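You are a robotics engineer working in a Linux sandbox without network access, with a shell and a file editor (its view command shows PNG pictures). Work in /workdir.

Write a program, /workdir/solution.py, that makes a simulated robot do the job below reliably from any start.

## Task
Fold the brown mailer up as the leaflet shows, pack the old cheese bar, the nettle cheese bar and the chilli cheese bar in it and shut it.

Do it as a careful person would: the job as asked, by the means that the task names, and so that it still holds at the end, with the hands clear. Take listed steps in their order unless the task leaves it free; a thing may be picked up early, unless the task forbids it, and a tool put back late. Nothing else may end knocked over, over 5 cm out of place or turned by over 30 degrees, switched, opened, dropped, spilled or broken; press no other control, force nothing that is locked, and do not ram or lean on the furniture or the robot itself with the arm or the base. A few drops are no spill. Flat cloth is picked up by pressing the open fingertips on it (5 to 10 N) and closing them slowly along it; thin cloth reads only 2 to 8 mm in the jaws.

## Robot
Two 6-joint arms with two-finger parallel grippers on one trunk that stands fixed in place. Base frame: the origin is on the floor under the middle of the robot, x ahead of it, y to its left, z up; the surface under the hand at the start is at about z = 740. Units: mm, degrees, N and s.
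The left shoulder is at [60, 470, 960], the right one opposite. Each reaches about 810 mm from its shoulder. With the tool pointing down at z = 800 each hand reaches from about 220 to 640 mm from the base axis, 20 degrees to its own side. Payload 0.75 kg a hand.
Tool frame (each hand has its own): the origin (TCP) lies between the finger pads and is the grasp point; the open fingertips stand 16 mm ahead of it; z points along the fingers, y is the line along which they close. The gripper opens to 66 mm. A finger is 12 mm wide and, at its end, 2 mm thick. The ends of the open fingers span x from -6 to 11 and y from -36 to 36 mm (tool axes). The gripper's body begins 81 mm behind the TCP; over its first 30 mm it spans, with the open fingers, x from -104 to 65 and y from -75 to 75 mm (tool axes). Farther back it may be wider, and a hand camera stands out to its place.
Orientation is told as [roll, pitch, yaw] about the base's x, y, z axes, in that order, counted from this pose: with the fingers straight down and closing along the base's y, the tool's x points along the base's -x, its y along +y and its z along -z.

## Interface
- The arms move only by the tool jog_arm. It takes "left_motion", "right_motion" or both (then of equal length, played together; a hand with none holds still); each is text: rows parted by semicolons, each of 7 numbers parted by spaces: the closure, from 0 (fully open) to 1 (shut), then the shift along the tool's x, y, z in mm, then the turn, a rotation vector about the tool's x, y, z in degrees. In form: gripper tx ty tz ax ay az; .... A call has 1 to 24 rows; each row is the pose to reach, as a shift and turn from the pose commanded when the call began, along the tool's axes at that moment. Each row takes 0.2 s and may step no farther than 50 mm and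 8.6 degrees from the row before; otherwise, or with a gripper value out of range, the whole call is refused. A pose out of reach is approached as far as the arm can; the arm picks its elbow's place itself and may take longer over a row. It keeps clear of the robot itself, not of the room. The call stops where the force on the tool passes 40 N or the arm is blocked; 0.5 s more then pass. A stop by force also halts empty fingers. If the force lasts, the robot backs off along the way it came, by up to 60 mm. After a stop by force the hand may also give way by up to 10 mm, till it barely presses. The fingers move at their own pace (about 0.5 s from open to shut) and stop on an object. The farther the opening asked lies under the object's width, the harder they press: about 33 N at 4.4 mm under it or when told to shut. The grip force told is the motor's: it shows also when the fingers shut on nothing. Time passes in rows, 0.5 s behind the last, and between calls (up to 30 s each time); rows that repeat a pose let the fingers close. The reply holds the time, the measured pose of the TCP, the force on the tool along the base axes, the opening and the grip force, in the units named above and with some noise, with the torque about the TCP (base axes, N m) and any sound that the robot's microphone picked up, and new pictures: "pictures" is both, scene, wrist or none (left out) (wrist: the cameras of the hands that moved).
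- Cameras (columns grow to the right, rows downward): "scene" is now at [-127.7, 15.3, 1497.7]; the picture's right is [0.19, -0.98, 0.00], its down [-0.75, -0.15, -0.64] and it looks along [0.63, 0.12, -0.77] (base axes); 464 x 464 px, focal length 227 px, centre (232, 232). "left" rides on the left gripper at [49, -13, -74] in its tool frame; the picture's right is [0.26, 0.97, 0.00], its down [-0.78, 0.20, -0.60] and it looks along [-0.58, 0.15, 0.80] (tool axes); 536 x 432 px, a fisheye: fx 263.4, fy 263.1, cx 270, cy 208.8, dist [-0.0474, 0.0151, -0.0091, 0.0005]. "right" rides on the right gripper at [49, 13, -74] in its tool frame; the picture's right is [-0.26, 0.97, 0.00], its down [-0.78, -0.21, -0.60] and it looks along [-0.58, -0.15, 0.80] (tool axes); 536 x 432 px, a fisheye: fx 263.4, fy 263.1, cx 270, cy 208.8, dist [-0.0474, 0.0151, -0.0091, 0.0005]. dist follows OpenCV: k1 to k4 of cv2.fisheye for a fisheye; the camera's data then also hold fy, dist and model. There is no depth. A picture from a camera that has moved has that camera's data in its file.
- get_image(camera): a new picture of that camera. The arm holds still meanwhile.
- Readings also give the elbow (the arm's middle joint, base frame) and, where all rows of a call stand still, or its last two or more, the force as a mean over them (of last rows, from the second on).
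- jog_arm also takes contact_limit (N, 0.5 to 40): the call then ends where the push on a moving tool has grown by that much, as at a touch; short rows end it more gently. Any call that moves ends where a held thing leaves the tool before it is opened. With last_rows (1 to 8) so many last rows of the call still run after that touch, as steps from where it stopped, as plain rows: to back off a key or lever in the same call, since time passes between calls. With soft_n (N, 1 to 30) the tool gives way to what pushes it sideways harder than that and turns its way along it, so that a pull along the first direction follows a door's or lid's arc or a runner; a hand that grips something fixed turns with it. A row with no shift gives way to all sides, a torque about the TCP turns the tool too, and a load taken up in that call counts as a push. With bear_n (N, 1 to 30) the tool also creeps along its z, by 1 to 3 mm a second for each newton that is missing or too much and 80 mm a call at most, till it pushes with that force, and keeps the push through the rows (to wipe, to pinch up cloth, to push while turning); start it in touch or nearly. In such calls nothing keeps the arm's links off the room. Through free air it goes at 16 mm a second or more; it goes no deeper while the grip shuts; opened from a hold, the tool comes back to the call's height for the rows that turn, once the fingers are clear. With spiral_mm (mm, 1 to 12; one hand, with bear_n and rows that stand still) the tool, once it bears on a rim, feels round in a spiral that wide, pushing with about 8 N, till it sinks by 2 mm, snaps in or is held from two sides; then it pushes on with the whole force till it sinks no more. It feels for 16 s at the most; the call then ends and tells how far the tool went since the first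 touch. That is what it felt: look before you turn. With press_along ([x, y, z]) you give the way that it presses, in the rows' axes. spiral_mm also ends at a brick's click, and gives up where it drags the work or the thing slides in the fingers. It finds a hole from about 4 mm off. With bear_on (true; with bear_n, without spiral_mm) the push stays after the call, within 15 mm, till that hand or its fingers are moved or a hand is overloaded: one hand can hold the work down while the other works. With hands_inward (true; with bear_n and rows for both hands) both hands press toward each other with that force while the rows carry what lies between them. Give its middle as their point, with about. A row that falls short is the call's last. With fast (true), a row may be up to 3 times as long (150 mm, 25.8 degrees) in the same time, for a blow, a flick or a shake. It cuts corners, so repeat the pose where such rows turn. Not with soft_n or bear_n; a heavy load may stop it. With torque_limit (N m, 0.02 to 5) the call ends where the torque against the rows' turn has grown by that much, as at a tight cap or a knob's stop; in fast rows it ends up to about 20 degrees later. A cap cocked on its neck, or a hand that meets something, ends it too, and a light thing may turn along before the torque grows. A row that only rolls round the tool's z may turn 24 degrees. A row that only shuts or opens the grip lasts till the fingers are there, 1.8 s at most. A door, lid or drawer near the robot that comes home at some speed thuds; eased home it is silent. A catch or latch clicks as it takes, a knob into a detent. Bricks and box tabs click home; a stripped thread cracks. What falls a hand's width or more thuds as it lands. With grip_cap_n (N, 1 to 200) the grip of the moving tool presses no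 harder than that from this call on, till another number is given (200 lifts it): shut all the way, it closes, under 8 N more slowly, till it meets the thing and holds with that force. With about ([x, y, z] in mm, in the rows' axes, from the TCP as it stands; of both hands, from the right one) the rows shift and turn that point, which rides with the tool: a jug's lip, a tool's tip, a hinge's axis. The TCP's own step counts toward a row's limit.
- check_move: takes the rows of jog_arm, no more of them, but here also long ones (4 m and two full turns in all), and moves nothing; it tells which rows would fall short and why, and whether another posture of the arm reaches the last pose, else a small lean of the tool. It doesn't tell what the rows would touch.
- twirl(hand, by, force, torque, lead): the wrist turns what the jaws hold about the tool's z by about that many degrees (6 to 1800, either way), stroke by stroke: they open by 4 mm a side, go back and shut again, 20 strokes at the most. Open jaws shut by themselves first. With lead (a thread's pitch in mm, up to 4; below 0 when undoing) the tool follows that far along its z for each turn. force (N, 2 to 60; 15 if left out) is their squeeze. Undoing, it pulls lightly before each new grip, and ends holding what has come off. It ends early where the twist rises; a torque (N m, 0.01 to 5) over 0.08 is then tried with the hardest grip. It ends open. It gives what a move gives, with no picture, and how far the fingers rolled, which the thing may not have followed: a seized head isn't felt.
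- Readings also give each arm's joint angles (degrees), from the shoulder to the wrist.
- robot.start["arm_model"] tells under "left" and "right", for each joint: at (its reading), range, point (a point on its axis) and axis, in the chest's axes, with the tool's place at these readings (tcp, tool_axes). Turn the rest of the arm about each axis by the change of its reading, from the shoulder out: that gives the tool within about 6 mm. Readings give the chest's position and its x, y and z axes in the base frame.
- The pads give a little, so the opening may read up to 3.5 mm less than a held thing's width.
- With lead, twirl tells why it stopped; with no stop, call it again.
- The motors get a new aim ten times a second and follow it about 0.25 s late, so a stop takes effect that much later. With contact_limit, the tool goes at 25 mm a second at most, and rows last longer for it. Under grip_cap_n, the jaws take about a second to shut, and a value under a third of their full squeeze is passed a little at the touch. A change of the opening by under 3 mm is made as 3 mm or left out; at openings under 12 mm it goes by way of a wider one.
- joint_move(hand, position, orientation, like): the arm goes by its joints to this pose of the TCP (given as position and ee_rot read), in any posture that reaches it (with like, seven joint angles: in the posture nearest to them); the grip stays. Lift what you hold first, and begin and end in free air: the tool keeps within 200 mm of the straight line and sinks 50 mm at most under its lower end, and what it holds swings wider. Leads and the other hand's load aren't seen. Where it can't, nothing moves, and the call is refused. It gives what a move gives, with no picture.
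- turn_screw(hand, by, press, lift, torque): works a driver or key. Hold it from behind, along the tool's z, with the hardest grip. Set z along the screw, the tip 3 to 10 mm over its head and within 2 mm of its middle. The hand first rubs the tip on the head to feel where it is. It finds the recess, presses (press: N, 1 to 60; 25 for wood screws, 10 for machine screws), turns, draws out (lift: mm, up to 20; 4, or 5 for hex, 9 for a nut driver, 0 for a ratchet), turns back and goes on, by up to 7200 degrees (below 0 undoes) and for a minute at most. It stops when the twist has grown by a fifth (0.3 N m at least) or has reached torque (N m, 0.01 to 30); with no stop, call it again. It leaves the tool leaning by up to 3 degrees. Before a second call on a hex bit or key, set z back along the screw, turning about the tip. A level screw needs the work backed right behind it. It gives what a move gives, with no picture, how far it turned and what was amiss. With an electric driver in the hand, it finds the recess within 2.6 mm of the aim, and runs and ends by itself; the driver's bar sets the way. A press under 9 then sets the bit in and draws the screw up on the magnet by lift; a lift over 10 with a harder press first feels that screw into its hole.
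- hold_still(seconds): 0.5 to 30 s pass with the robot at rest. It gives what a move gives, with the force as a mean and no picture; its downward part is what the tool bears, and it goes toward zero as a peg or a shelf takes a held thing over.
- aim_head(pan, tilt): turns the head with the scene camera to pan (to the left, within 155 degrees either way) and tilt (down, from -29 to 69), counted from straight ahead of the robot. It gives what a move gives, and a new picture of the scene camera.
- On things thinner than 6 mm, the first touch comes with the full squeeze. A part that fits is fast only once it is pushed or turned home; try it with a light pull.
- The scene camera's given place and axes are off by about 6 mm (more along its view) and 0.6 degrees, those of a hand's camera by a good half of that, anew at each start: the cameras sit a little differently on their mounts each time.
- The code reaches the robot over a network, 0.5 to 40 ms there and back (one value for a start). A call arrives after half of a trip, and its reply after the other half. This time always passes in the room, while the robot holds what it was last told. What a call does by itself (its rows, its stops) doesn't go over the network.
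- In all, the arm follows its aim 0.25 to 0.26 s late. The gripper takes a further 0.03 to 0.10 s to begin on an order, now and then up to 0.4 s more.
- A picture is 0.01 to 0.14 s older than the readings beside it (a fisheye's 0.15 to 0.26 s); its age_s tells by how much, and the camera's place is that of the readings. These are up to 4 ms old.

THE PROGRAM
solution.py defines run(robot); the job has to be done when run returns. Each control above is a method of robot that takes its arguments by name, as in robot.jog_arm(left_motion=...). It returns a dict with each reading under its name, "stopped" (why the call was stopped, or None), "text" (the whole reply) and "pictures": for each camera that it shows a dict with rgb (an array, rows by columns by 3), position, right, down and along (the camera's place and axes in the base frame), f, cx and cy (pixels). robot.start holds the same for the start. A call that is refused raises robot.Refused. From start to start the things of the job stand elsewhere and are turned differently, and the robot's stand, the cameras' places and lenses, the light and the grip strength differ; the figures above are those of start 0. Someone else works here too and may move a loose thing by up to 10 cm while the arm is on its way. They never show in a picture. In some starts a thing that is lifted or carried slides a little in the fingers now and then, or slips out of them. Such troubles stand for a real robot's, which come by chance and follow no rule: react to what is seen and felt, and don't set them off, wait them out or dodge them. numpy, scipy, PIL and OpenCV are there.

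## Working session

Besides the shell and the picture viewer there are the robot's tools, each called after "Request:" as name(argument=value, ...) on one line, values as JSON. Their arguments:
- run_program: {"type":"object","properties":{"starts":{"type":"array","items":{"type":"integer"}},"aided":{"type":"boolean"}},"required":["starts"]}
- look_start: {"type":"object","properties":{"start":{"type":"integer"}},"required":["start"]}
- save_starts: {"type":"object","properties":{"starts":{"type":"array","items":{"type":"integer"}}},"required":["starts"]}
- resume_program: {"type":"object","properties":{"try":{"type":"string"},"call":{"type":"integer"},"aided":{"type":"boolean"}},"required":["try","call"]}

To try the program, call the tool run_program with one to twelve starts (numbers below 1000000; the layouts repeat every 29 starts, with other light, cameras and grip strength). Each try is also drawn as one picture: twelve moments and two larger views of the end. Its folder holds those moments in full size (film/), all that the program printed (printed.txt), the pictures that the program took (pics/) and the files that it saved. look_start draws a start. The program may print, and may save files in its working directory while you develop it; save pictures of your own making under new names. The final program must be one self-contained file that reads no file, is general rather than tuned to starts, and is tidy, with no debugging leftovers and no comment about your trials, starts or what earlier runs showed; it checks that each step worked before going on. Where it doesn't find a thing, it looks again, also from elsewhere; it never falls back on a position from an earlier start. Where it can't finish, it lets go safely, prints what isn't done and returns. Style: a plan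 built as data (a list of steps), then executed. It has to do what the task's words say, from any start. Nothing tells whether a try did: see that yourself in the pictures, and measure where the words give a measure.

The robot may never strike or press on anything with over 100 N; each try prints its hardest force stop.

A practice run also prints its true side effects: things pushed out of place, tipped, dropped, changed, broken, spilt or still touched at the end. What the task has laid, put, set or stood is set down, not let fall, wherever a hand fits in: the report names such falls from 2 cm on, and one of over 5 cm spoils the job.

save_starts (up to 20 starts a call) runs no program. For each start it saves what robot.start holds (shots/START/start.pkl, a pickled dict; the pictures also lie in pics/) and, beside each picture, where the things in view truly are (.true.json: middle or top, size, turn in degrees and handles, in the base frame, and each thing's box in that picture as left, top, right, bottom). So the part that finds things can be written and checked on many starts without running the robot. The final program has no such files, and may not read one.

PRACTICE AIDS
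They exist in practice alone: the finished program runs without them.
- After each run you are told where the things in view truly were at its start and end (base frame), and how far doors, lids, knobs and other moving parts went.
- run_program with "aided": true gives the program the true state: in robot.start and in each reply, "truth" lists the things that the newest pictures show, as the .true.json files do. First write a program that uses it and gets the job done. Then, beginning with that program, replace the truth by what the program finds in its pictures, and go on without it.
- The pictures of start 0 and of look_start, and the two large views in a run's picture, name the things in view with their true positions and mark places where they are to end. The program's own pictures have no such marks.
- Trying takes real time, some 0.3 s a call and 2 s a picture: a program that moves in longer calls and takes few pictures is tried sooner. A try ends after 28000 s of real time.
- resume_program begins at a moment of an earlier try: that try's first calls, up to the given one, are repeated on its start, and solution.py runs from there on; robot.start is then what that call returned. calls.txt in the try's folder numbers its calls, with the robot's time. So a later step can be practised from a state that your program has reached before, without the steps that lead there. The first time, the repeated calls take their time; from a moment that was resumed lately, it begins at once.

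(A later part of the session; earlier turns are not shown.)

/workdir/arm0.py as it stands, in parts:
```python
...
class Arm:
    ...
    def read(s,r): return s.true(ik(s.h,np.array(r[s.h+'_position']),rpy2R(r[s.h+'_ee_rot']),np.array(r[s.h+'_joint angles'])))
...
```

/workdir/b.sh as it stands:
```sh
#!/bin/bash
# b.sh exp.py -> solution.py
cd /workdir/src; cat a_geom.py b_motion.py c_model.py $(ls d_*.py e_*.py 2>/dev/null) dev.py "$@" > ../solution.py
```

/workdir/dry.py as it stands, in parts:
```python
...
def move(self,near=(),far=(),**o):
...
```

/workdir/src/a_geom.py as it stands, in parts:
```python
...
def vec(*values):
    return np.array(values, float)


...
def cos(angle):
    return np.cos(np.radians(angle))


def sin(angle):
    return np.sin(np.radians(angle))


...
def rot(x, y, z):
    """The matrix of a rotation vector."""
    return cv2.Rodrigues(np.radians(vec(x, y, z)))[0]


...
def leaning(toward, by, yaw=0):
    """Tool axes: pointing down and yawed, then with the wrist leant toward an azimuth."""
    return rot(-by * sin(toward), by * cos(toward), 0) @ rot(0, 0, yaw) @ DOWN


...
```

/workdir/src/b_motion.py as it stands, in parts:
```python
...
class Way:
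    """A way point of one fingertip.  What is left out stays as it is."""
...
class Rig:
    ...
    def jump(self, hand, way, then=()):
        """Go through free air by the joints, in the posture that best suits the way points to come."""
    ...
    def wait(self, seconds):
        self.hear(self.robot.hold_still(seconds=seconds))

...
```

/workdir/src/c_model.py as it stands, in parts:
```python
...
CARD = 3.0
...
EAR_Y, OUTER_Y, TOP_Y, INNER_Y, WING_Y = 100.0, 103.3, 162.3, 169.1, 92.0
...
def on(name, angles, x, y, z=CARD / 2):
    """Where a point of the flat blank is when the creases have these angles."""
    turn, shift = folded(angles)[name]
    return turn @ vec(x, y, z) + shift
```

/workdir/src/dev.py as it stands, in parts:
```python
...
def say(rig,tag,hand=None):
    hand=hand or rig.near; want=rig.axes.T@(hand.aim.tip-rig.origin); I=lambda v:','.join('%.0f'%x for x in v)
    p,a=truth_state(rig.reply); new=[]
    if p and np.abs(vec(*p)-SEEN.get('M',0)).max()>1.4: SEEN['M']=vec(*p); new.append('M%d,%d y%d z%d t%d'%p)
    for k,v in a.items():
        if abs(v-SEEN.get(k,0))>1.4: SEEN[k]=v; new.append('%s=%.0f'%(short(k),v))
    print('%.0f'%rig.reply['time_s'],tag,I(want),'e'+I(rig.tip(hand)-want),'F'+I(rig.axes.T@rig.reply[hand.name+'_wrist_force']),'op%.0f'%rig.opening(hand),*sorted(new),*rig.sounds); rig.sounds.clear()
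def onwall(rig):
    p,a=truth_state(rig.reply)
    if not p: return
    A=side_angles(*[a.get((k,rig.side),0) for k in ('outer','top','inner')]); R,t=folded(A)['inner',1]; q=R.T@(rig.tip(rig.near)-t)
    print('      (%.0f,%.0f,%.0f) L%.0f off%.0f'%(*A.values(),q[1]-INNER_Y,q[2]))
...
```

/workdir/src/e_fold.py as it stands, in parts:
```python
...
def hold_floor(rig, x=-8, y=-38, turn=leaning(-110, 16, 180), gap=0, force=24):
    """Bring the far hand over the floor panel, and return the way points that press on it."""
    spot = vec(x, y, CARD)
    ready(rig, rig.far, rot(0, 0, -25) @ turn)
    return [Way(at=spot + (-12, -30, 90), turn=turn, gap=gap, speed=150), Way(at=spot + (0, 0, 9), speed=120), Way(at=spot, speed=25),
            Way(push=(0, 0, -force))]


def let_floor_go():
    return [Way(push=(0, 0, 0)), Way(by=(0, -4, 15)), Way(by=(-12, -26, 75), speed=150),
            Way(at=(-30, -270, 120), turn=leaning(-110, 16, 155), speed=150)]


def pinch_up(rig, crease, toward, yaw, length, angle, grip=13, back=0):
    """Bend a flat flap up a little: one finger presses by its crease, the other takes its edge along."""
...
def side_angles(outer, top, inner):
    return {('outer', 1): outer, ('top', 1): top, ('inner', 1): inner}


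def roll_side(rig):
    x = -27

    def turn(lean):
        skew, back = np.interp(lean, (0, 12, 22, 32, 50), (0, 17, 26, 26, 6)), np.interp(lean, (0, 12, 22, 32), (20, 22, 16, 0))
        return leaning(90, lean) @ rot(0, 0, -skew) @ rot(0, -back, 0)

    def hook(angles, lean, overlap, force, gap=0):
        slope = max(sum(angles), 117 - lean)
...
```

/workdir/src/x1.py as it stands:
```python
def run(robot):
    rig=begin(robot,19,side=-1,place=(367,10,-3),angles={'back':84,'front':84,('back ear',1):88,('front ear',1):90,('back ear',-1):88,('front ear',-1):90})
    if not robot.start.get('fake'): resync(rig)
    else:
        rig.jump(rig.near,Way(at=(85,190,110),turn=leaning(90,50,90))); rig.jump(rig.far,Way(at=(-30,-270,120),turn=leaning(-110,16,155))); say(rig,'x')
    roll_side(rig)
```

```bash
cd /workdir && cat src/c_model.py src/dev.py
```

```text
# ---------------------------------------------------------------- the mailer

CARD = 3.0
WALL_X, LID_X, TUCK_X = 59.0, 118.2, 232.7
EAR_Y, OUTER_Y, TOP_Y, INNER_Y, WING_Y = 100.0, 103.3, 162.3, 169.1, 92.0


@dataclass
class Panel:
    parent: object
    hinge: np.ndarray       # a point of the crease in the flat blank
    axis: np.ndarray        # folding up turns the panel about this
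    outline: np.ndarray     # corners in the flat blank


def build_panels():
    """The panels of the blank by name; those of one side are named (part, side)."""
    def panel(parent, x, y, axis, outline):
        return Panel(parent, vec(x, y, CARD / 2), vec(*axis), np.array(outline, float))

    def both_halves(half):
        return half + [(x, -y) for x, y in reversed(half)]

    ear = [(62.5, 100), (117, 100), (115, 130), (101, 156), (67, 156), (63, 152)]
    wing = [(122, 92), (227.4, 92), (209.5, 142), (170, 142), (160, 137), (150, 131), (141, 124), (133, 116.5),
            (127, 108.5), (123.5, 101)]
    tuck = [(TUCK_X, 87.5), (266, 87.5), (273.5, 86), (280, 82), (284, 75.5), (285.5, 68)]
    panels = {
        'floor': panel(None, 0, 0, (0, 0, 0), both_halves([(-WALL_X, OUTER_Y), (WALL_X, OUTER_Y)])),
        'front': panel('floor', -WALL_X, 0, (0, 1, 0), both_halves([(-WALL_X, EAR_Y), (-119, EAR_Y), (-119, 12), (-109, 4)])),
        'back': panel('floor', WALL_X, 0, (0, -1, 0), both_halves([(WALL_X, EAR_Y), (LID_X, EAR_Y)])),
        'lid': panel('back', LID_X, 0, (0, -1, 0), both_halves([(LID_X, WING_Y), (TUCK_X, WING_Y)])),
        'tuck': panel('lid', TUCK_X, 0, (0, -1, 0), both_halves(tuck)),
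    }
    for side in (1, -1):
        for name, parent, y, outline in (
                ('front ear', 'front', EAR_Y, [(-x, y) for x, y in ear]),
                ('back ear', 'back', EAR_Y, ear),
                ('wing', 'lid', WING_Y, wing),
                ('outer', 'floor', OUTER_Y, [(-61, OUTER_Y), (61, OUTER_Y), (61, TOP_Y), (-61, TOP_Y)]),
                ('top', ('outer', side), TOP_Y, [(-58, TOP_Y), (58, TOP_Y), (58, INNER_Y), (-58, INNER_Y)]),
                ('inner', ('top', side), INNER_Y, [(-58, INNER_Y), (58, INNER_Y), (54.5, 227.6), (-54.5, 227.6)])):
            panels[name, side] = panel(parent, 0, side * y, (side, 0, 0), [(x, side * y) for x, y in outline])
    return panels


PANELS = build_panels()


def folded(angles):
    """For each panel the rotation and shift that take it from the flat blank to its folded place."""
    poses = {None: (np.eye(3), np.zeros(3))}
    for name, panel in PANELS.items():
        turn, shift = poses[panel.parent]
        bend = rot(*panel.axis * angles.get(name, 0))
        poses[name] = (turn @ bend, shift + turn @ (panel.hinge - bend @ panel.hinge))
    return poses


def on(name, angles, x, y, z=CARD / 2):
    """Where a point of the flat blank is when the creases have these angles."""
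    turn, shift = folded(angles)[name]
    return turn @ vec(x, y, z) + shift


# ---- development aids
import pickle, sys
np.set_printoptions(precision=1, suppress=True, linewidth=200)
TN={'front wall':'front','back wall':'back','lid':'lid','tuck':'tuck','tuck flap':'tuck','lid tuck':'tuck'}
for _s,_n in ((1,'left'),(-1,'right')):
    for _a,_b in (('front ear','front ear'),('back ear','back ear'),('lid wing','wing'),('outer wall','outer'),('wall top','top'),('inner wall','inner')): TN[_n+' '+_a]=(_b,_s)
def things(r):
    t=r.get('truth',[]); return t.get('things',[]) if isinstance(t,dict) else t
def short(k): return k[0] if isinstance(k,str) else 'LR'[k[1]<0]+''.join(w[0] for w in k[0].split())
def truth_state(r):
    place=None; ang={}
    for t in things(r):
        if t['name']=='brown mailer': place=(t['centre'][0],t['centre'][1],t['yaw']+90,t['centre'][2],t['tilt'])
        elif 'now' in t: ang[TN.get(t['name'][13:],t['name'])]=t['now']
    return place,ang
def truth(r):
    p,a=truth_state(r)
    return ('M%d,%d y%d z%d t%d '%p if p else '')+' '.join(sorted('%s=%.0f'%(short(k),v) for k,v in a.items() if abs(v)>1.5))
SEEN={}
def say(rig,tag,hand=None):
    hand=hand or rig.near; want=rig.axes.T@(hand.aim.tip-rig.origin); I=lambda v:','.join('%.0f'%x for x in v)
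    p,a=truth_state(rig.reply); new=[]
    if p and np.abs(vec(*p)-SEEN.get('M',0)).max()>1.4: SEEN['M']=vec(*p); new.append('M%d,%d y%d z%d t%d'%p)
    for k,v in a.items():
        if abs(v-SEEN.get(k,0))>1.4: SEEN[k]=v; new.append('%s=%.0f'%(short(k),v))
    print('%.0f'%rig.reply['time_s'],tag,I(want),'e'+I(rig.tip(hand)-want),'F'+I(rig.axes.T@rig.reply[hand.name+'_wrist_force']),'op%.0f'%rig.opening(hand),*sorted(new),*rig.sounds); rig.sounds.clear()
def onwall(rig):
    p,a=truth_state(rig.reply)
    if not p: return
    A=side_angles(*[a.get((k,rig.side),0) for k in ('outer','top','inner')]); R,t=folded(A)['inner',1]; q=R.T@(rig.tip(rig.near)-t)
    print('      (%.0f,%.0f,%.0f) L%.0f off%.0f'%(*A.values(),q[1]-INNER_Y,q[2]))
def load_cal(rig,start):
    for h in rig.hands.values():
        h.errors=np.array(CAL[start][h.name][:17]); h.settle(rig.reply)
def resync(rig,up=0):
    for h in rig.hands.values():
        rig.jump(h,Way(by=(0,0,up)))
CAL={0: {'left': [4.4, 2.643, 2.583, -0.138, 0.531, 0.221, -0.452, -0.331, 0.334, 1.763, 0.679, -0.225, -0.948, 0.254, 0.249, 0.119, 0.012, -0.875, 0.319, 6.774, -0.062, -0.026, -0.319], 'right': [-0.889, 0.668, 3.574, -0.301, 0.269, 0.252, 0.514, 0.008, 0.061, -1.721, -1.622, 1.266, -0.775, 0.254, -0.487, 0.071, 0.003, 3.469, 2.195, -1.043, 0.025, -0.082, 0.269]}, 19: {'left': [-1.367, -0.338, 2.196, -0.058, 0.414, 0.055, -0.112, 0.173, -0.43, 0.436, -0.444, 5.434, -0.72, 0.261, -0.512, 0.133, 0.18, 0.148, -1.1, -1.126, 0.008, 0.157, -0.114], 'right': [8.313, -1.715, 2.891, -0.13, 1.053, -0.004, -0.009, -0.804, -0.114, 0.097, 2.141, -0.525, -0.991, 0.021, 0.122, -0.025, -0.344, -1.521, 2.411, -4.498, -0.034, -0.108, 0.086]}}
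for _s in CAL.values():
    for _v in _s.values(): _v[2]-=3
np.set_printoptions(suppress=True)
def begin(robot,start,side=1,place=None,angles=None):
    rig=Rig(robot); load_cal(rig,start)
    if place is None:
        place=truth_state(robot.start)[0][:3]
    rig.use(place,side); rig.place=vec(*place)
    if robot.start.get('fake'): FAKE.place=place; FAKE.angles=angles or {}
    return rig
def locate(rig,side,place,**ang):
    if rig.robot.start.get('fake'): FAKE.place=place; FAKE.angles.update(ang); a=FAKE.angles
    else: p,a=truth_state(rig.reply); place=p[:3]
    rig.use(place,side); return a
```

Request:
resume_program(try="runs/040_start19", call=74, aided=true)

```text
start 19: the program ran to its end; ended at 297 s after 31 calls; force stops 0; side effects: none; picture: runs/043_start19/film.png
truly, at the start (base frame, mm): brown mailer middle [370.0, 39.0, 741.0], turned -95.0 degrees; old cheese bar middle [411.0, 369.0, 749.0], turned -141.0 degrees; brown mailer inside top [374.0, 39.0, 743.0], turned -95.0 degrees; nettle cheese bar middle [654.0, 180.0, 749.0], turned -92.0 degrees; chilli cheese bar middle [436.0, -393.0, 749.0], turned 121.0 degrees; brown mailer left inner wall middle [387.0, 236.0, 741.0], turned to 0.0 degrees (shut 90.0, open 0.0); brown mailer left wall top middle [384.0, 204.0, 741.0], turned to 0.0 degrees (shut 90.0, open 0.0); brown mailer left outer wall middle [382.0, 172.0, 741.0], turned to -0.0 degrees (shut 90.0, open 0.0); brown mailer left back ear middle [468.0, 157.0, 741.0], turned to 0.0 degrees (shut 90.0, open 0.0); brown mailer left front ear middle [294.0, 172.0, 741.0], turned to -0.0 degrees (shut 90.0, open 0.0); brown mailer right wall top middle [356.0, -126.0, 741.0], turned to 0.0 degrees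 (shut 90.0, open 0.0); brown mailer right inner wall middle [353.0, -158.0, 741.0], turned to 0.0 degrees (shut 90.0, open 0.0); brown mailer right outer wall middle [359.0, -93.0, 741.0], turned to -0.0 degrees (shut 90.0, open 0.0); brown mailer right front ear middle [272.0, -79.0, 741.0], turned to -0.0 degrees (shut 90.0, open 0.0); brown mailer left lid wing middle [556.0, 137.0, 741.0], turned to 0.0 degrees (shut 90.0, open 0.0); brown mailer right back ear middle [446.0, -94.0, 741.0], turned to 0.0 degrees (shut 90.0, open 0.0)
truly, at the end (base frame, mm): brown mailer middle [369.0, 22.0, 741.0], turned -95.0 degrees; old cheese bar middle [411.0, 369.0, 749.0], turned -141.0 degrees; brown mailer inside top [373.0, 21.0, 743.0], turned -95.0 degrees; nettle cheese bar middle [654.0, 180.0, 749.0], turned -92.0 degrees; chilli cheese bar middle [436.0, -393.0, 749.0], turned 121.0 degrees; brown mailer right wall top middle [357.0, -118.0, 791.0], turned to 27.0 degrees (shut 90.0, open 0.0); brown mailer right inner wall middle [359.0, -93.0, 807.0], turned to 75.3 degrees (shut 90.0, open 0.0); brown mailer left inner wall middle [387.0, 219.0, 743.0], turned to 0.4 degrees (shut 90.0, open 0.0); brown mailer right lid wing middle [432.0, -98.0, 858.0], turned to 1.5 degrees (shut 90.0, open 0.0); brown mailer left wall top middle [384.0, 187.0, 742.0], turned to 0.5 degrees (shut 90.0, open 0.0); brown mailer right outer wall middle [358.0, -100.0, 765.0], turned to 51.5 degrees (shut 90.0, open 0.0); brown mailer right front ear middle [324.0, -76.0, 772.0], turned to 86.9 degrees (shut 90.0, open 0.0); brown mailer left front ear middle [342.0, 126.0, 772.0], turned to 86.7 degrees (shut 90.0, open 0.0); brown mailer left lid wing middle [452.0, 129.0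, 858.0], turned to 0.1 degrees (shut 90.0, open 0.0); brown mailer right back ear middle [397.0, -83.0, 773.0], turned to 85.8 degrees (shut 90.0, open 0.0); brown mailer left outer wall middle [381.0, 154.0, 742.0], turned to 0.3 degrees (shut 90.0, open 0.0)
truly, parts that move: brown mailer left inner wall turns from 90 (shut) to 0 (open) degrees: 0 at the start, 0 to 0.4 on the way, 0.4 at the end; brown mailer left wall top turns from 90 (shut) to 0 (open) degrees: 0 at the start, 0 to 0.5 on the way, 0.5 at the end; brown mailer left outer wall turns from 90 (shut) to 0 (open) degrees: -0 at the start, -0 to 0.3 on the way, 0.3 at the end; brown mailer left back ear turns from 90 (shut) to 0 (open) degrees: 0 at the start, 0 to 84.2 on the way, 84.1 at the end; brown mailer left front ear turns from 90 (shut) to 0 (open) degrees: -0 at the start, -0 to 86.9 on the way, 86.7 at the end; brown mailer right wall top turns from 90 (shut) to 0 (open) degrees: 0 at the start, 0 to 57.6 on the way, 27 at the end; brown mailer right inner wall turns from 90 (shut) to 0 (open) degrees: 0 at the start, 0 to 134.5 on the way, 75.3 at the end; brown mailer right outer wall turns from 90 (shut) to 0 (open) degrees: -0 at the start, -0.1 to 90.5 on the way, 51.5 at the end
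250 pinch -8,166,3 e-1,2,-1 F-1,0,23 op59 M367,10 y-3 z742 t0 Rbe=86 Rfe=87 Rw=2 f=84
259 lifted -8,166,3 e-1,4,-0 F-5,7,27 op54 Ri=33 b=83
271 c -17,220,24 e-0,-1,0 F4,0,-7 op0 Lbe=84 Lfe=87 M368,12 y-3 z741 t0 Ri=21 Ro=3 Rt=5
      (3,5,21) L52 off-7
272 c -17,201,50 e-1,-1,2 F-0,2,-5 op0 Ri=36 Ro=8 Rt=13
      (8,13,36) L50 off-4
274 c -17,177,65 e-0,-0,1 F-0,1,-5 op0 Ri=47 Ro=18
      (18,14,47) L44 off-2
275 c -17,155,84 e-0,-1,1 F1,1,-5 op0 Ri=45 Ro=37
      (37,12,45) L43 off0
276 c -17,124,96 e1,-1,3 F-5,4,3 op25 Ri=39 Ro=60 Rt=10
      (60,10,39) L42 off1
278 c -17,90,97 e2,-1,4 F-4,3,5 op55 Rbe=87 Ro=78
      (78,9,39) L44 off2
279 s -27,78,80 e5,1,2 F-3,4,5 op48 Rbe=90 Rfe=90 Ri=43 Ro=90 Rt=12
      (90,12,43) L27 off2
280 s -27,86,72 e2,-0,1 F3,-3,8 op30 Ri=50 Rt=15
      (90,15,50) L16 off2
281 s -27,92,67 e2,2,-3 F4,-1,9 op20 Ri=94 Ro=86 Rt=19
      (86,19,94) L12 off1
283 s -27,92,58 e1,1,1 F-5,7,26 op20 Ri=118 Rt=16
      (87,16,118) L15 off-0
284 s -27,92,58 e1,1,1 F-5,5,25 op20
      (87,15,118) L15 off-0
285 s -27,90,47 e3,-3,6 F-4,6,10 op23 Ri=134 Ro=90 Rt=14
      (90,14,134) L20 off-3
287 s -27,90,35 e3,-5,9 F-5,10,16 op21 Ri=133 Rt=21
      (90,21,133) L27 off-3
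289 shut -27,100,28 e-0,-4,5 F-4,6,8 op12 Ri=126 Rt=44
290 down -27,100,28 e0,-2,3 F-1,0,21 op8 Ri=122 Rt=58
293 open -27,100,28 e-1,-3,2 F-2,1,2 op24 Ri=118 Rt=46
296 off -42,220,138 e0,-1,-1 F3,-7,-2 op24 M369,22 y-5 z741 t0 Rbe=86 Rfe=87 Ri=75 Ro=52 Rt=27
```

```bash
cd /workdir; cat runs/042_start19/printed.txt | tail -30; cat clr.py; cat dry.py
```

```text
272 c -17,201,50 e1,-1,2 F1,3,-4 op0 Ri=34 Ro=9 Rt=13
      (9,13,34) L50 off-4
273 c -17,177,65 e-0,0,1 F1,1,-4 op0 Ri=46 Ro=18
      (18,14,46) L44 off-2
274 c -17,155,84 e0,-1,2 F1,1,-4 op0 Ri=42 Ro=38
      (38,12,42) L42 off0
276 c -17,124,95 e1,-2,2 F-3,6,3 op0 Ri=37 Ro=62 Rt=9
      (62,9,37) L39 off1
277 c -17,91,96 e-0,-2,2 F-4,6,3 op0 Rbe=88 Rfe=88 Ri=33 Ro=83 Rt=8
      (83,8,33) L38 off2
278 p -27,75,82 e4,-0,3 F-2,6,5 op0 Rbe=90 Rfe=90 Ri=43 Ro=90 Rt=13
      (90,13,43) L32 off2
280 p -27,83,73 e-1,-0,1 F-3,6,5 op0 Ri=65 Ro=87 Rt=14
      (87,14,65) L23 off-0
282 p -27,96,71 e-1,6,-7 F-2,7,3 op6 Rbe=86 Rfe=87 Ri=103 Ro=64 Rt=12
      (64,12,103) L29 off-1
283 p -27,93,63 e-1,0,0 F-4,8,25 op7 Rbe=102 Ro=72
      (72,12,103) L29 off-1
286 p -27,93,63 e-1,-0,0 F-2,4,24 op6 b=85
      (72,12,104) L29 off-1
287 p -27,91,71 e-0,3,-4 F0,1,-3 op6 Rbe=86 Ri=99 Rt=8
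      (72,8,99) L30 off-1
289 p -27,88,72 e0,-1,-0 F3,-8,-2 op58 Ri=97 Ro=66 b=83
      (66,7,97) L44 off-1
290 s184 -27,83,64 e1,-1,3 F2,-5,-0 op52 Ro=72
      (72,7,98) L42 off1
292 s219 -27,75,46 e-1,-5,6 F-4,5,8 op39 Rbe=112 Rfe=90 Ri=109 Ro=90 b=87
      (90,8,109) L35 off0
293 s247 -27,83,35 e-1,-12,16 F-9,11,22 op35 Rbe=111 Rfe=98 Ri=118 Rt=1
      (91,1,118) L35 off0
import re
src=open('dry.py').read(); exec(src[:src.index('class Fake')])
def pts(states,skip=('floor',)):
    out=[]
    for a in states:
        F=folded(a)
        for n in PANELS:
            P=PP[n][::2]@F[n][0].T+F[n][1]
            if n not in skip and P[:,2].max()>6: out.append(P)
    return np.concatenate(out)
def pose(at,turn,finger=0,gap=0): return (vec(*at)-turn@fingertip(finger,gap),turn,gap)
def clear(ps,P,detail=False):
    p,R,g=ps; Q=(P-p)@R; Q=Q[(np.abs(Q[:,:2]).max(1)<140)]
    d={k:sd(Q,eq)-1.5 for k,(_,eq) in solids(g).items()} if len(Q) else {'x':99}
    d.update({k+'/table':(W@R.T+p)[:,2].min()-3 for k,(W,_) in solids(g).items() if k[:2] not in('f+','f-')})
    return {k:round(v) for k,v in d.items() if v<15} if detail else min(d.values())
def hh(a,b):
    A=np.concatenate([P[::3] for P,_ in solids(a[2]).values()])@a[1].T+a[0]; B=np.concatenate([P[::3] for P,_ in solids(b[2]).values()])@b[1].T+b[0]
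    return min(min(sd((A-b[0])@b[1],eq) for _,eq in solids(b[2]).values()),min(sd((B-a[0])@a[1],eq) for _,eq in solids(a[2]).values()))
def search(f,x0,sig,n=600,seed=0):
    rng=np.random.default_rng(seed); x=np.array(x0,float); b=f(x)
    for i in range(n):
        y=x+rng.normal(size=len(x))*np.array(sig)*rng.choice([1,.3,.1]); v=f(y)
        if v>b: x,b=y,v
    return x.round(),round(b,1)
PLACES=[(370,-15,-7),(370,15,7),(398,-15,7),(398,15,-7),(370,-15,7),(398,-15,-7)]
def kin_(poses,side=1,places=PLACES,flip=0):
    """poses in the blank frame -> (min q5, min room, max reach, base clearance)"""
    q5=[];rm=[];re=[];bs=[]
    for pl in places:
        B=rot(0,0,pl[2]); o=vec(*pl[:2],740); prev=None
        for p,R,g in poses:
            op=postures(side,o+B@p,B@R)
            if not op: return -99,-99,999,-99
            q=op[flip] if prev is None else prev+wrap(op[flip]-prev); prev=q
            q5.append(abs(q[5])); rm.append(room(q)); re.append(np.linalg.norm(o+B@(p-HAND*R[:,2])-SHOULDER[side]))
            bs.append(sd(np.concatenate(list(parts(g).values()))@(B@R).T+o+B@p,BASE))
    return min(q5),min(rm),max(re),min(bs)
def pts2(a,skip=()):
    F=folded(a); return np.concatenate([PP[n][::2]@F[n][0].T+F[n][1] for n in PANELS if n not in skip and n!='floor' and (PP[n][::40]@F[n][0].T+F[n][1])[:,2].max()>6])
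"""offline dry run: python3 dry.py [draw rows...]  (runs solution.py against a kinematic robot, prints clearances)"""
import sys, pickle, numpy as np, cv2, itertools
from scipy.spatial import ConvexHull
G={}; exec(open('solution.py').read(),G); globals().update({k:v for k,v in G.items() if not k.startswith('__')})
def box(x,y,z): return np.array(list(itertools.product(x,y,z)),float)
def parts(gap):
    f=np.array([(10,0,16),(-1,0,16),(10,2.5,16),(-1,2.5,16),(19,25,-34),(19,3,-34),(-18,25,-34),(-18,3,-34),(22,28,-72),(22,4,-72),(-24,4,-75),(-24,28,-75)],float)+[0,gap/2,0]
    return {'f+':f,'f-':f*[1,-1,1],'rail':box((-25,25),(-75,75),(-81,-100)),'motor':box((-45,35),(-35,35),(-81,-140)),'d405':box((-104,-60),(-21,21),(-92,-135)),'fish':box((35,65),(-28,28),(-70,-105)),'wrist':box((-28,28),(-28,28),(-140,-220))}
def cloud(v,step=6):
    h=ConvexHull(v); P=[]
    for a,b in {tuple(sorted((s[i],s[(i+1)%3]))) for s in h.simplices for i in range(3)}: P.append(np.linspace(v[a],v[b],int(np.linalg.norm(v[a]-v[b])/step)+2))
    return np.concatenate(P),h.equations
_c={}
def solids(gap):
    g=round(gap)
    if g not in _c: _c[g]={k:cloud(v) for k,v in parts(g).items()}
    return _c[g]
PP={}
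for n,p in PANELS.items():
    o=p.outline; X,Y=np.meshgrid(np.arange(o[:,0].min(),o[:,0].max(),3.),np.arange(o[:,1].min(),o[:,1].max(),3.))
    P=[q for q in zip(X.ravel(),Y.ravel()) if cv2.pointPolygonTest(o.astype(np.float32),q,False)>=0]+[tuple(q) for a,b in zip(o,np.roll(o,1,0)) for q in np.linspace(a,b,20)]
    PP[n]=np.c_[np.array(P),np.full(len(P),1.5)]
def sd(P,eq): return (P@eq[:,:3].T+eq[:,3]).max(1).min()
BASE=cloud(box((-100,185),(-600,600),(790,833)),1e9)[1]
class Fake:
    class Refused(Exception): pass
    def __init__(s,start):
        s.start=pickle.load(open('shots/%d/start.pkl'%start,'rb')); s.t=0; s.start['fake']=True; s.q={}; s.gap={}; s.place=(0,0,0); s.angles={}; s.snaps=[]; s.worst={}; s.rig=None; s.lim={}
        for n in ('left','right'): s.q[n]=np.array(s.start[n+'_joint angles']); s.gap[n]=66.
    def reply(s):
        r={'stopped':None,'time_s':s.t,'pictures':{},'fake':True}
        for n,sd_ in (('left',1),('right',-1)):
            p,R=chain(sd_,s.q[n])[:2]; r.update({n+'_position':p.tolist(),n+'_ee_rot':Rotation.from_matrix(R@DOWN).as_euler('xyz',degrees=True).tolist(),n+'_joint angles':s.q[n].tolist(),n+'_opening':round(s.rig.hands[sd_].aim.gap,1) if s.rig else 66,n+'_wrist_force':[0,0,0],n+'_finger_force':0})
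        return r
    def check(s,aims):
        pose={h:(a.tcp,a.tool,a.gap) for h,a in aims.items()}; F=folded(s.angles); B=rot(0,0,s.place[2]); o=vec(*s.place[:2],740); s.snaps.append((pose,dict(s.angles),s.place))
        def note(k,v): s.worst[k]=min(s.worst.get(k,99),v)
        for h,(p,R,g) in pose.items():
            for k,(P,eq) in solids(g).items():
                W=P@R.T+p; nm=h.name[0]+'.'+k
                note(nm+'/table',(W[P[:,2]<8][:,2]).min()-740); note(nm+'/base',sd(W,BASE))
                for n in PANELS:
                    Q=((PP[n]@F[n][0].T+F[n][1])@B.T+o-p)@R; note(nm+'/'+(short(n) if n not in('floor',) else 'fl'),sd(Q,eq)-1.5)
                if h.side>0:
                    p2,R2,g2=pose[s.rig.hands[-1]]
                    for k2,(P2,eq2) in solids(g2).items(): note(nm+'/r.'+k2,min(sd((W-p2)@R2,eq2),sd((P2@R2.T+p2-p)@R,eq)))
    def report(s,tag):
        print('   %-10s t=%.0f #%d'%(tag,s.t,len(s.snaps)-1),' '.join('%s:%.0f'%(k,v) for k,v in sorted(s.worst.items(),key=lambda x:x[1]) if v<(2 if '.f+' in k[:4] or '.f-' in k[:4] else 12) and not (k[2]=='f' and k[3] in '+-' and v>-2.5 and '/r.' not in k))[:230],'|',' '.join('%s reach%.0f q4[%.0f,%.0f] q5[%.0f,%.0f] q6[%.0f,%.0f]'%(n[0],max(np.linalg.norm(chain(1,q)[3][4]-SHOULDER[1]) for q in Q),*[f(np.array(Q)[:,j]) for j in (4,5,6) for f in (min,max)]) for n,Q in s.lim.items())); s.worst={}; s.lim={}
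    def joint_move(s,hand,position,orientation,like):
        h=s.rig.hands[1 if hand=='left' else -1]; q0=s.q[hand]; q1=np.array(like)
        for t in np.linspace(0,1,9)[1:]:
            aims={x:x.aim for x in s.rig.hands.values()}; aims[h]=Aim(*h.true_pose(q0+(q1-q0)*t),gap=h.aim.gap); s.check(aims)
        s.t+=.8+np.abs(q1-q0).max()/60; s.q[hand]=q1; return s.reply()
    def jog_arm(s,**k):
        for n in ('left','right'):
            if n+'_motion' in k:
                rows=np.array([[float(x) for x in r.split()] for r in k[n+'_motion'].split(';')]); d=np.diff(np.vstack([np.zeros(7),rows]),axis=0)
                st=[np.linalg.norm(rotvec(rot(*a[4:]).T@rot(*b[4:]))) for a,b in zip(np.vstack([np.zeros(7),rows]),rows)]
                if np.linalg.norm(d[:,1:4],axis=1).max()>50 or max(st)>8.6: print('   REFUSED step',np.linalg.norm(d[:,1:4],axis=1).max(),max(st))
                s.q[n]=s.rig.hands[1 if n=='left' else -1].q
        s.t+=len(rows)*.2+.5; return s.reply()
    def hold_still(s,seconds): s.t+=seconds; return s.reply()
    def get_image(s,camera): return s.reply()
fake=Fake(19)
_move=Rig.move; _init=Rig.__init__
def init(self,robot): _init(self,robot); fake.rig=self
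def move(self,near=(),far=(),**o):
    paths={h:self.path(h.aim,w) for h,w in ((self.near,near),(self.far,far)) if w}; n=max(map(len,paths.values()))
    for i in range(n):
        aims={h:h.aim for h in self.hands.values()}; aims.update({h:p[min(i,len(p)-1)] for h,p in paths.items()})
        if i%2==1 or i==n-1: fake.check(aims)
    for h,p in paths.items():
        q=h.q
        for a in p:
            op=h.readings_for(a.tcp,a.tool)
            if op: q2=nearest(op,q); q=q+wrap(q2-q); fake.lim.setdefault(h.name,[]).append(q)
    _move(self,near,far,**o)
Rig.__init__=init; Rig.move=move
def say_(rig,tag,hand=None):
    fake.report(tag); fake.angles.update(G.get('EXPECT',{}).get(tag,{}))
G['say']=say_; G['FAKE']=fake
def draw(idx):
    out=[]
    for i in idx:
        pose,ang,place=fake.snaps[i]; F=folded(ang); B=rot(0,0,place[2]); o=vec(*place[:2],740); row=[]
        for V,c0 in ((np.array([[0,-1,0],[-1,0,0],[0,0,1.]]),(260,260)),(np.array([[0,-1,0],[0,0,-1],[-1,0,0.]]),(260,380)),(np.array([[1,0,0],[0,0,-1],[0,-1,0.]]),(200,380))):
            im=np.full((400,480,3),255,np.uint8); pr=lambda P:((((P-o)@V.T)[:,:2]+c0)*8).astype(np.int32)
            for n,p in PANELS.items(): cv2.polylines(im,[pr((np.c_[p.outline,np.full(len(p.outline),1.5)]@F[n][0].T+F[n][1])@B.T+o)],True,(30,100,170),1,cv2.LINE_AA,3)
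            for h,(p,R,g) in pose.items():
                for k,v in parts(g).items(): cv2.polylines(im,[cv2.convexHull(pr(v@R.T+p))],True,(200,0,0) if h.side>0 else (0,130,0),1,cv2.LINE_AA,3)
            cv2.polylines(im,[cv2.convexHull(pr(box((-100,185),(-600,600),(790,833))))],True,(180,180,180),1,8,3); cv2.putText(im,str(i),(5,15),0,.5,(0,0,0)); row.append(im)
        out.append(np.hstack(row))
    cv2.imwrite('tmp/a.png',np.vstack(out))
try: G['run'](fake)
except Trouble as e: fake.report('TROUBLE'); print(e)
if len(sys.argv)>1: draw([int(x) for x in sys.argv[1:]])
```

```bash
cd /workdir && python3 - <<'E'
s=open('src/e_fold.py').read()
i=s.index('def roll_side')
s=s[:i]+'''def on_ridge(top, lean, force, x=-26):
    """The edge of the fingertips across the ridge where the top strip meets the inner wall."""
    along = vec(0, sin(lean), cos(lean))
    return Way(at=on(('inner', 1), side_angles(90, top, 0), x, INNER_Y) + CARD / 2 * along, turn=leaning(90, lean, 90),
               finger=0, gap=0, push=-force * along, speed=40, time=0.8)


def crease_top(rig):
    """Stand the side up and press its top strip flat, which pushing on the softer inner wall would never do."""
    def hook(angles, lean, overlap, force):
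        slope, turn = max(sum(angles), 100 - lean), leaning(90, lean, 90)
        edge = on(('inner', 1), side_angles(*angles), -12, 227.6, 0)
        return Way(at=edge - overlap * vec(0, cos(slope), sin(slope)) - 5 * turn[:, 0], turn=turn, finger=0, gap=0,
                   push=(0, -force, 0), speed=50)

    pinch_up(rig, (-8, INNER_Y), 90, 180, 58.5, 30, back=5)
    rig.move([Way(by=(0, 90, 70), speed=150)])
    start = hook((0, 0, 13), 40, 5, 0)
    curl = [hook((5, 3, 20), 40, 8, 3), hook((10, 10, 36), 40, 12, 3), hook((16, 14, 46), 42, 14, 2), hook((42, 10, 38), 46, 21, 2),
            hook((64, 9, 35), 50, 26, 2), hook((80, 8, 32), 50, 38, 2), on_ridge(10, 42, 4)]
    press = [on_ridge(20, 36, 11), on_ridge(45, 26, 16), on_ridge(70, 14, 19), on_ridge(88, 1, 21)]
    rig.jump(rig.near, Way(at=start.at + (0, 40, 70), turn=start.turn, finger=0), curl + press)
    rig.move([Way(at=start.at + (0, 14, 20), gap=0), Way(at=(*start.at[:2] + (0, 10), 5), speed=40)], hold_floor(rig))
    rig.move([Way(at=(*start.at[:2], 5), speed=25)])
    for way in curl + press:
        rig.move([way]); say(rig, 'c'); onwall(rig)
    rig.wait(8)
    say(rig, 'dwell')
    rig.move([on_ridge(60, 15, 3), Way(by=(0, 25, 8), push=(0, 0, 0)), Way(by=(0, 70, 30), speed=120)])
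    say(rig, 'off')


def roll_side(rig):
    x = -27

    def turn(lean):
        skew, back = np.interp(lean, (0, 12, 22, 32, 50), (0, 17, 26, 26, 6)), np.interp(lean, (0, 12, 22, 32), (20, 22, 16, 0))
        return leaning(90, lean) @ rot(0, 0, -skew) @ rot(0, -back, 0)

    def straddle(lean, gap, height, press, clear=-1, squeeze=0):
        axes = turn(lean)
        edge = 5 * abs(axes[1, 0])
        return Way(at=(x, OUTER_Y + CARD / 2 + clear + edge - gap * axes[1, 1], height), turn=axes, finger=-1, gap=gap,
                   grip=gap - squeeze, push=(0, -1, -press), speed=40, time=0.6)

    steps = [straddle(*args) for args in ((52, 52, 84, 1, 20), (52, 50, 78, 1, 2), (52, 36, 62, 2), (40, 28, 47, 3), (25, 22, 36, 3), (12, 17, 30, 2))]
    rig.jump(rig.near, Way(at=(x, 160, 100), turn=turn(52), finger=-1), steps)
    rig.move([Way(at=(x, 140, 88), gap=52, time=0.6)])
    for way in steps:
        rig.move([way]); say(rig, 's'); onwall(rig)
    rig.move([Way(at=(x, 99.9, 28), turn=turn(0), finger=0, gap=16, speed=30), Way(gap=9, grip=0, time=0.6), Way()])
    say(rig, 'shut')
    rig.move([Way(push=(0, 0, -15), time=0.6), Way(time=0.4)])
    say(rig, 'down')
    rig.move([Way(push=(0, 0, 0)), Way(gap=24, time=0.6), Way(time=0.4)])
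    say(rig, 'open')
    rig.move([Way(by=(-15, 0, 80)), Way(by=(0, 120, 30), speed=150)], let_floor_go(), pictures='both')
    say(rig, 'off')
'''
open('src/e_fold.py','w').write(s)
E
sed -i 's/    roll_side(rig)/    crease_top(rig); roll_side(rig)/' src/x1.py && ./b.sh x1.py && python3 dry.py | cut -c1-260
```

```text
   x          t=6 #15  | 
   pinch      t=14 #31  | r reach384 q4[-7,-5] q5[30,44] q6[-129,-124]
   lifted     t=22 #40 r.rail/Rfe:10 | r reach478 q4[-21,-8] q5[33,73] q6[-122,-111]
   c          t=35 #72 r.rail/Rfe:10 | r reach477 q4[-23,93] q5[33,75] q6[-117,44] l reach459 q4[8,10] q5[34,42] q6[-144,-139]
   c          t=36 #74  | r reach303 q4[84,88] q5[32,32] q6[38,46]
   c          t=37 #76  | r reach309 q4[84,85] q5[32,32] q6[46,47]
   c          t=39 #78  | r reach318 q4[86,88] q5[33,34] q6[47,48]
   c          t=40 #80  | r reach330 q4[90,94] q5[34,35] q6[45,47]
   c          t=41 #81  | r reach341 q4[95,96] q5[34,34] q6[45,45]
   c          t=42 #83  | r reach348 q4[85,94] q5[26,32] q6[48,59]
   c          t=44 #85  | r reach362 q4[66,80] q5[24,25] q6[64,79]
   c          t=45 #87  | r reach389 q4[34,58] q5[23,27] q6[88,113]
   c          t=46 #89  | r reach425 q4[12,27] q5[29,38] q6[120,136]
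   c          t=47 #91  | r reach466 q4[-0,8] q5[42,54] q6[140,148]
   dwell      t=55 #91  | 
   off        t=58 #96  | r reach455 q4[2,16] q5[36,49] q6[124,146]
   s          t=64 #109  | r reach330 q4[97,105] q5[36,39] q6[-52,-45]
   s          t=65 #111  | r reach342 q4[106,107] q5[34,35] q6[-48,-48]
   s          t=67 #113  | r reach343 q4[107,108] q5[35,35] q6[-50,-49]
   s          t=68 #115  | r reach360 q4[86,103] q5[24,31] q6[-41,-14]
   s          t=69 #117  | r reach385 q4[5,76] q5[13,18] q6[0,81]
   s          t=70 #119  | r reach415 q4[-32,-9] q5[20,33] q6[93,110]
   shut       t=72 #123  | r reach434 q4[-31,-29] q5[35,40] q6[87,104]
   down       t=74 #126  | r reach434 q4[-29,-29] q5[40,40] q6[87,87]
   open       t=76 #130  | r reach434 q4[-29,-29] q5[40,40] q6[87,87]
   off        t=79 #137  | r reach438 q4[-28,-24] q5[42,51] q6[76,86] l reach459 q4[8,17] q5[34,42] q6[-150,-143]
```

Request:
resume_program(try="runs/040_start19", call=74, aided=true)

```text
start 19: the program ran to its end; ended at 320 s after 41 calls; force stops 0; side effects: none; picture: runs/044_start19/film.png
truly, at the start (base frame, mm): brown mailer middle [370.0, 39.0, 741.0], turned -95.0 degrees; old cheese bar middle [411.0, 369.0, 749.0], turned -141.0 degrees; brown mailer inside top [374.0, 39.0, 743.0], turned -95.0 degrees; nettle cheese bar middle [654.0, 180.0, 749.0], turned -92.0 degrees; chilli cheese bar middle [436.0, -393.0, 749.0], turned 121.0 degrees; brown mailer left inner wall middle [387.0, 236.0, 741.0], turned to 0.0 degrees (shut 90.0, open 0.0); brown mailer left wall top middle [384.0, 204.0, 741.0], turned to 0.0 degrees (shut 90.0, open 0.0); brown mailer left outer wall middle [382.0, 172.0, 741.0], turned to -0.0 degrees (shut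 90.0, open 0.0); brown mailer left back ear middle [468.0, 157.0, 741.0], turned to 0.0 degrees (shut 90.0, open 0.0); brown mailer left front ear middle [294.0, 172.0, 741.0], turned to -0.0 degrees (shut 90.0, open 0.0); brown mailer right wall top middle [356.0, -126.0, 741.0], turned to 0.0 degrees (shut 90.0, open 0.0); brown mailer right inner wall middle [353.0, -158.0, 741.0], turned to 0.0 degrees (shut 90.0, open 0.0); brown mailer right outer wall middle [359.0, -93.0, 741.0], turned to -0.0 degrees (shut 90.0, open 0.0); brown mailer right front ear middle [272.0, -79.0, 741.0], turned to -0.0 degrees (shut 90.0, open 0.0); brown mailer left lid wing middle [556.0, 137.0, 741.0], turned to 0.0 degrees (shut 90.0, open 0.0); brown mailer right back ear middle [446.0, -94.0, 741.0], turned to 0.0 degrees (shut 90.0, open 0.0)
truly, at the end (base frame, mm): brown mailer middle [241.0, -105.0, 799.0], turned -84.0 degrees; old cheese bar middle [411.0, 369.0, 749.0], turned -141.0 degrees; brown mailer inside top [243.0, -105.0, 796.0], turned -84.0 degrees; nettle cheese bar middle [654.0, 180.0, 749.0], turned -92.0 degrees; chilli cheese bar middle [436.0, -393.0, 749.0], turned 121.0 degrees; brown mailer right front ear middle [275.0, -203.0, 841.0], turned to 86.9 degrees (shut 90.0, open 0.0); brown mailer right inner wall middle [321.0, -208.0, 813.0], turned to 45.6 degrees (shut 90.0, open 0.0); brown mailer right wall top middle [306.0, -235.0, 809.0], turned to 49.0 degrees (shut 90.0, open 0.0); brown mailer right outer wall middle [277.0, -222.0, 804.0], turned to 54.6 degrees (shut 90.0, open 0.0); brown mailer front wall middle [257.0, -103.0, 866.0], turned to 83.1 degrees (shut 90.0, open 0.0); brown mailer right back ear middle [291.0, -202.0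, 768.0], turned to 85.7 degrees (shut 90.0, open 0.0); brown mailer right lid wing middle [381.0, -204.0, 742.0], turned to 1.1 degrees (shut 90.0, open 0.0); brown mailer back wall middle [281.0, -100.0, 741.0], turned to 79.1 degrees (shut 90.0, open 0.0); brown mailer lid middle [367.0, -91.0, 742.0], turned to 0.4 degrees (shut 90.0, open 0.0); brown mailer tuck flap middle [450.0, -82.0, 742.0], turned to 0.0 degrees (shut 90.0, open 0.0); brown mailer left inner wall middle [221.0, 92.0, 800.0], turned to 0.8 degrees (shut 90.0, open 0.0)
truly, parts that move: brown mailer left inner wall turns from 90 (shut) to 0 (open) degrees: 0 at the start, 0 to 0.8 on the way, 0.8 at the end; brown mailer left wall top turns from 90 (shut) to 0 (open) degrees: 0 at the start, 0 to 0.5 on the way, 0.5 at the end; brown mailer left outer wall turns from 90 (shut) to 0 (open) degrees: -0 at the start, -0 to -0 on the way, 0 at the end; brown mailer left back ear turns from 90 (shut) to 0 (open) degrees: 0 at the start, 0 to 84.1 on the way, 84 at the end; brown mailer left front ear turns from 90 (shut) to 0 (open) degrees: -0 at the start, -0 to 86.9 on the way, 86.7 at the end; brown mailer right wall top turns from 90 (shut) to 0 (open) degrees: 0 at the start, 0 to 88.5 on the way, 49 at the end; brown mailer right inner wall turns from 90 (shut) to 0 (open) degrees: 0 at the start, 0 to 82.2 on the way, 45.6 at the end; brown mailer right outer wall turns from 90 (shut) to 0 (open) degrees: -0 at the start, -0.1 to 94.2 on the way, 54.6 at the end
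250 pinch -8,166,3 e-1,2,-1 F-0,1,23 op59 M367,10 y-3 z742 t0 Rbe=86 Rfe=87 Rw=2 f=84
259 lifted -8,166,3 e-0,5,-0 F-5,7,27 op54 Ri=32 b=82
271 c -12,221,24 e1,-2,2 F-0,3,-6 op0 Lbe=84 Lfe=87 M368,13 y-3 z741 t0 Ri=21 Ro=4 Rt=5
      (4,5,21) L53 off-8
272 c -12,200,48 e1,-2,2 F0,2,-6 op0 Ri=31 Ro=12 Rt=12
      (12,12,31) L45 off-5
274 c -12,182,61 e-1,-2,1 F0,3,-4 op0 Ri=27 Ro=28 Rt=10
      (28,10,27) L34 off-5
275 c -12,156,80 e-1,-1,2 F0,1,-5 op0 Ro=48
      (48,9,26) L32 off-3
276 c -12,126,89 e-1,-2,4 F-3,4,4 op0 Ri=24 Ro=68 Rt=8
      (68,8,24) L29 off-1
277 c -12,108,81 e-0,-2,3 F-4,5,3 op0 Rbe=88 Rfe=88 Ri=22 Ro=82 Rt=6
      (82,6,22) L18 off0
278 c -26,103,68 e1,1,-2 F-1,4,-4 op0 Rbe=90 Rfe=90 Ri=18 Ro=90 Rt=4
      (90,4,18) L-1 off-0
280 c -26,102,68 e-0,2,-5 F1,6,-1 op0 Rbe=102 Rfe=107 Ri=16 Ro=92
      (92,4,16) L-5 off-0
281 c -26,99,67 e-0,3,-3 F-2,13,15 op0 Rbe=118 Rfe=132 Ro=94 Rt=7
      (94,7,16) L-5 off-0
283 c -26,97,64 e0,5,-0 F-5,13,24 op0 Rbe=126 Rfe=142
      (94,7,16) L-5 off-1
284 c -26,97,62 e3,6,3 F-5,12,28 op0
      (94,6,16) L-4 off-2
292 dwell -26,97,62 e3,6,3 F-6,12,32 op0 Rfe=140
295 off -26,193,103 e0,-0,-0 F7,-5,-4 op0 Rfe=87 Ro=53 Rt=1
301 s -27,93,84 e2,1,1 F-3,5,3 op52 Rbe=90 Rfe=90 Ri=19 Ro=90 Rt=5
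      (90,5,19) L20 off2
302 s -27,77,78 e4,1,1 F-4,8,5 op49 Rbe=104 Rfe=109 Ri=31 Ro=92 Rt=24 b=81
      (92,24,31) L23 off2
304 s -27,82,62 e4,-3,7 F-5,4,9 op38 Rbe=99 Rfe=103 Ri=35 Rt=42
      (92,42,35) L18 off2
306 s -27,84,47 e4,-2,9 F-0,5,-1 op29 Rbe=94 Rfe=92 Ri=45 Ro=90 Rt=79 b=83
      (90,79,45) L15 off-2
308 s -27,88,36 e3,-7,14 F-3,6,10 op23 M375,15 y-8 z741 t0 Rbe=90 Rfe=90 Ri=66 Ro=89 Rt=86
      (89,86,66) L18 off-8
310 s -27,90,30 e2,-8,11 F-2,4,5 op18 M378,14 y-10 z741 t0 Ri=74 Rt=88
      (89,88,74) L24 off-8
313 shut -27,100,28 e1,-5,9 F-2,3,4 op15 M374,11 y-7 z742 t0 Ri=81 Rt=84
315 down -27,100,28 e1,-5,9 F-1,-0,18 op15
317 open -27,100,28 e1,-6,9 F-1,2,2 op24 M373,8 y-6 z741 t0 Ri=73 Rt=79
320 off -42,220,138 e-2,-2,5 F3,-7,-1 op24 M241,-105 y6 z799 t79 Rbe=86 Rfe=87 Ri=46 Ro=55 Rt=49 b=79
```

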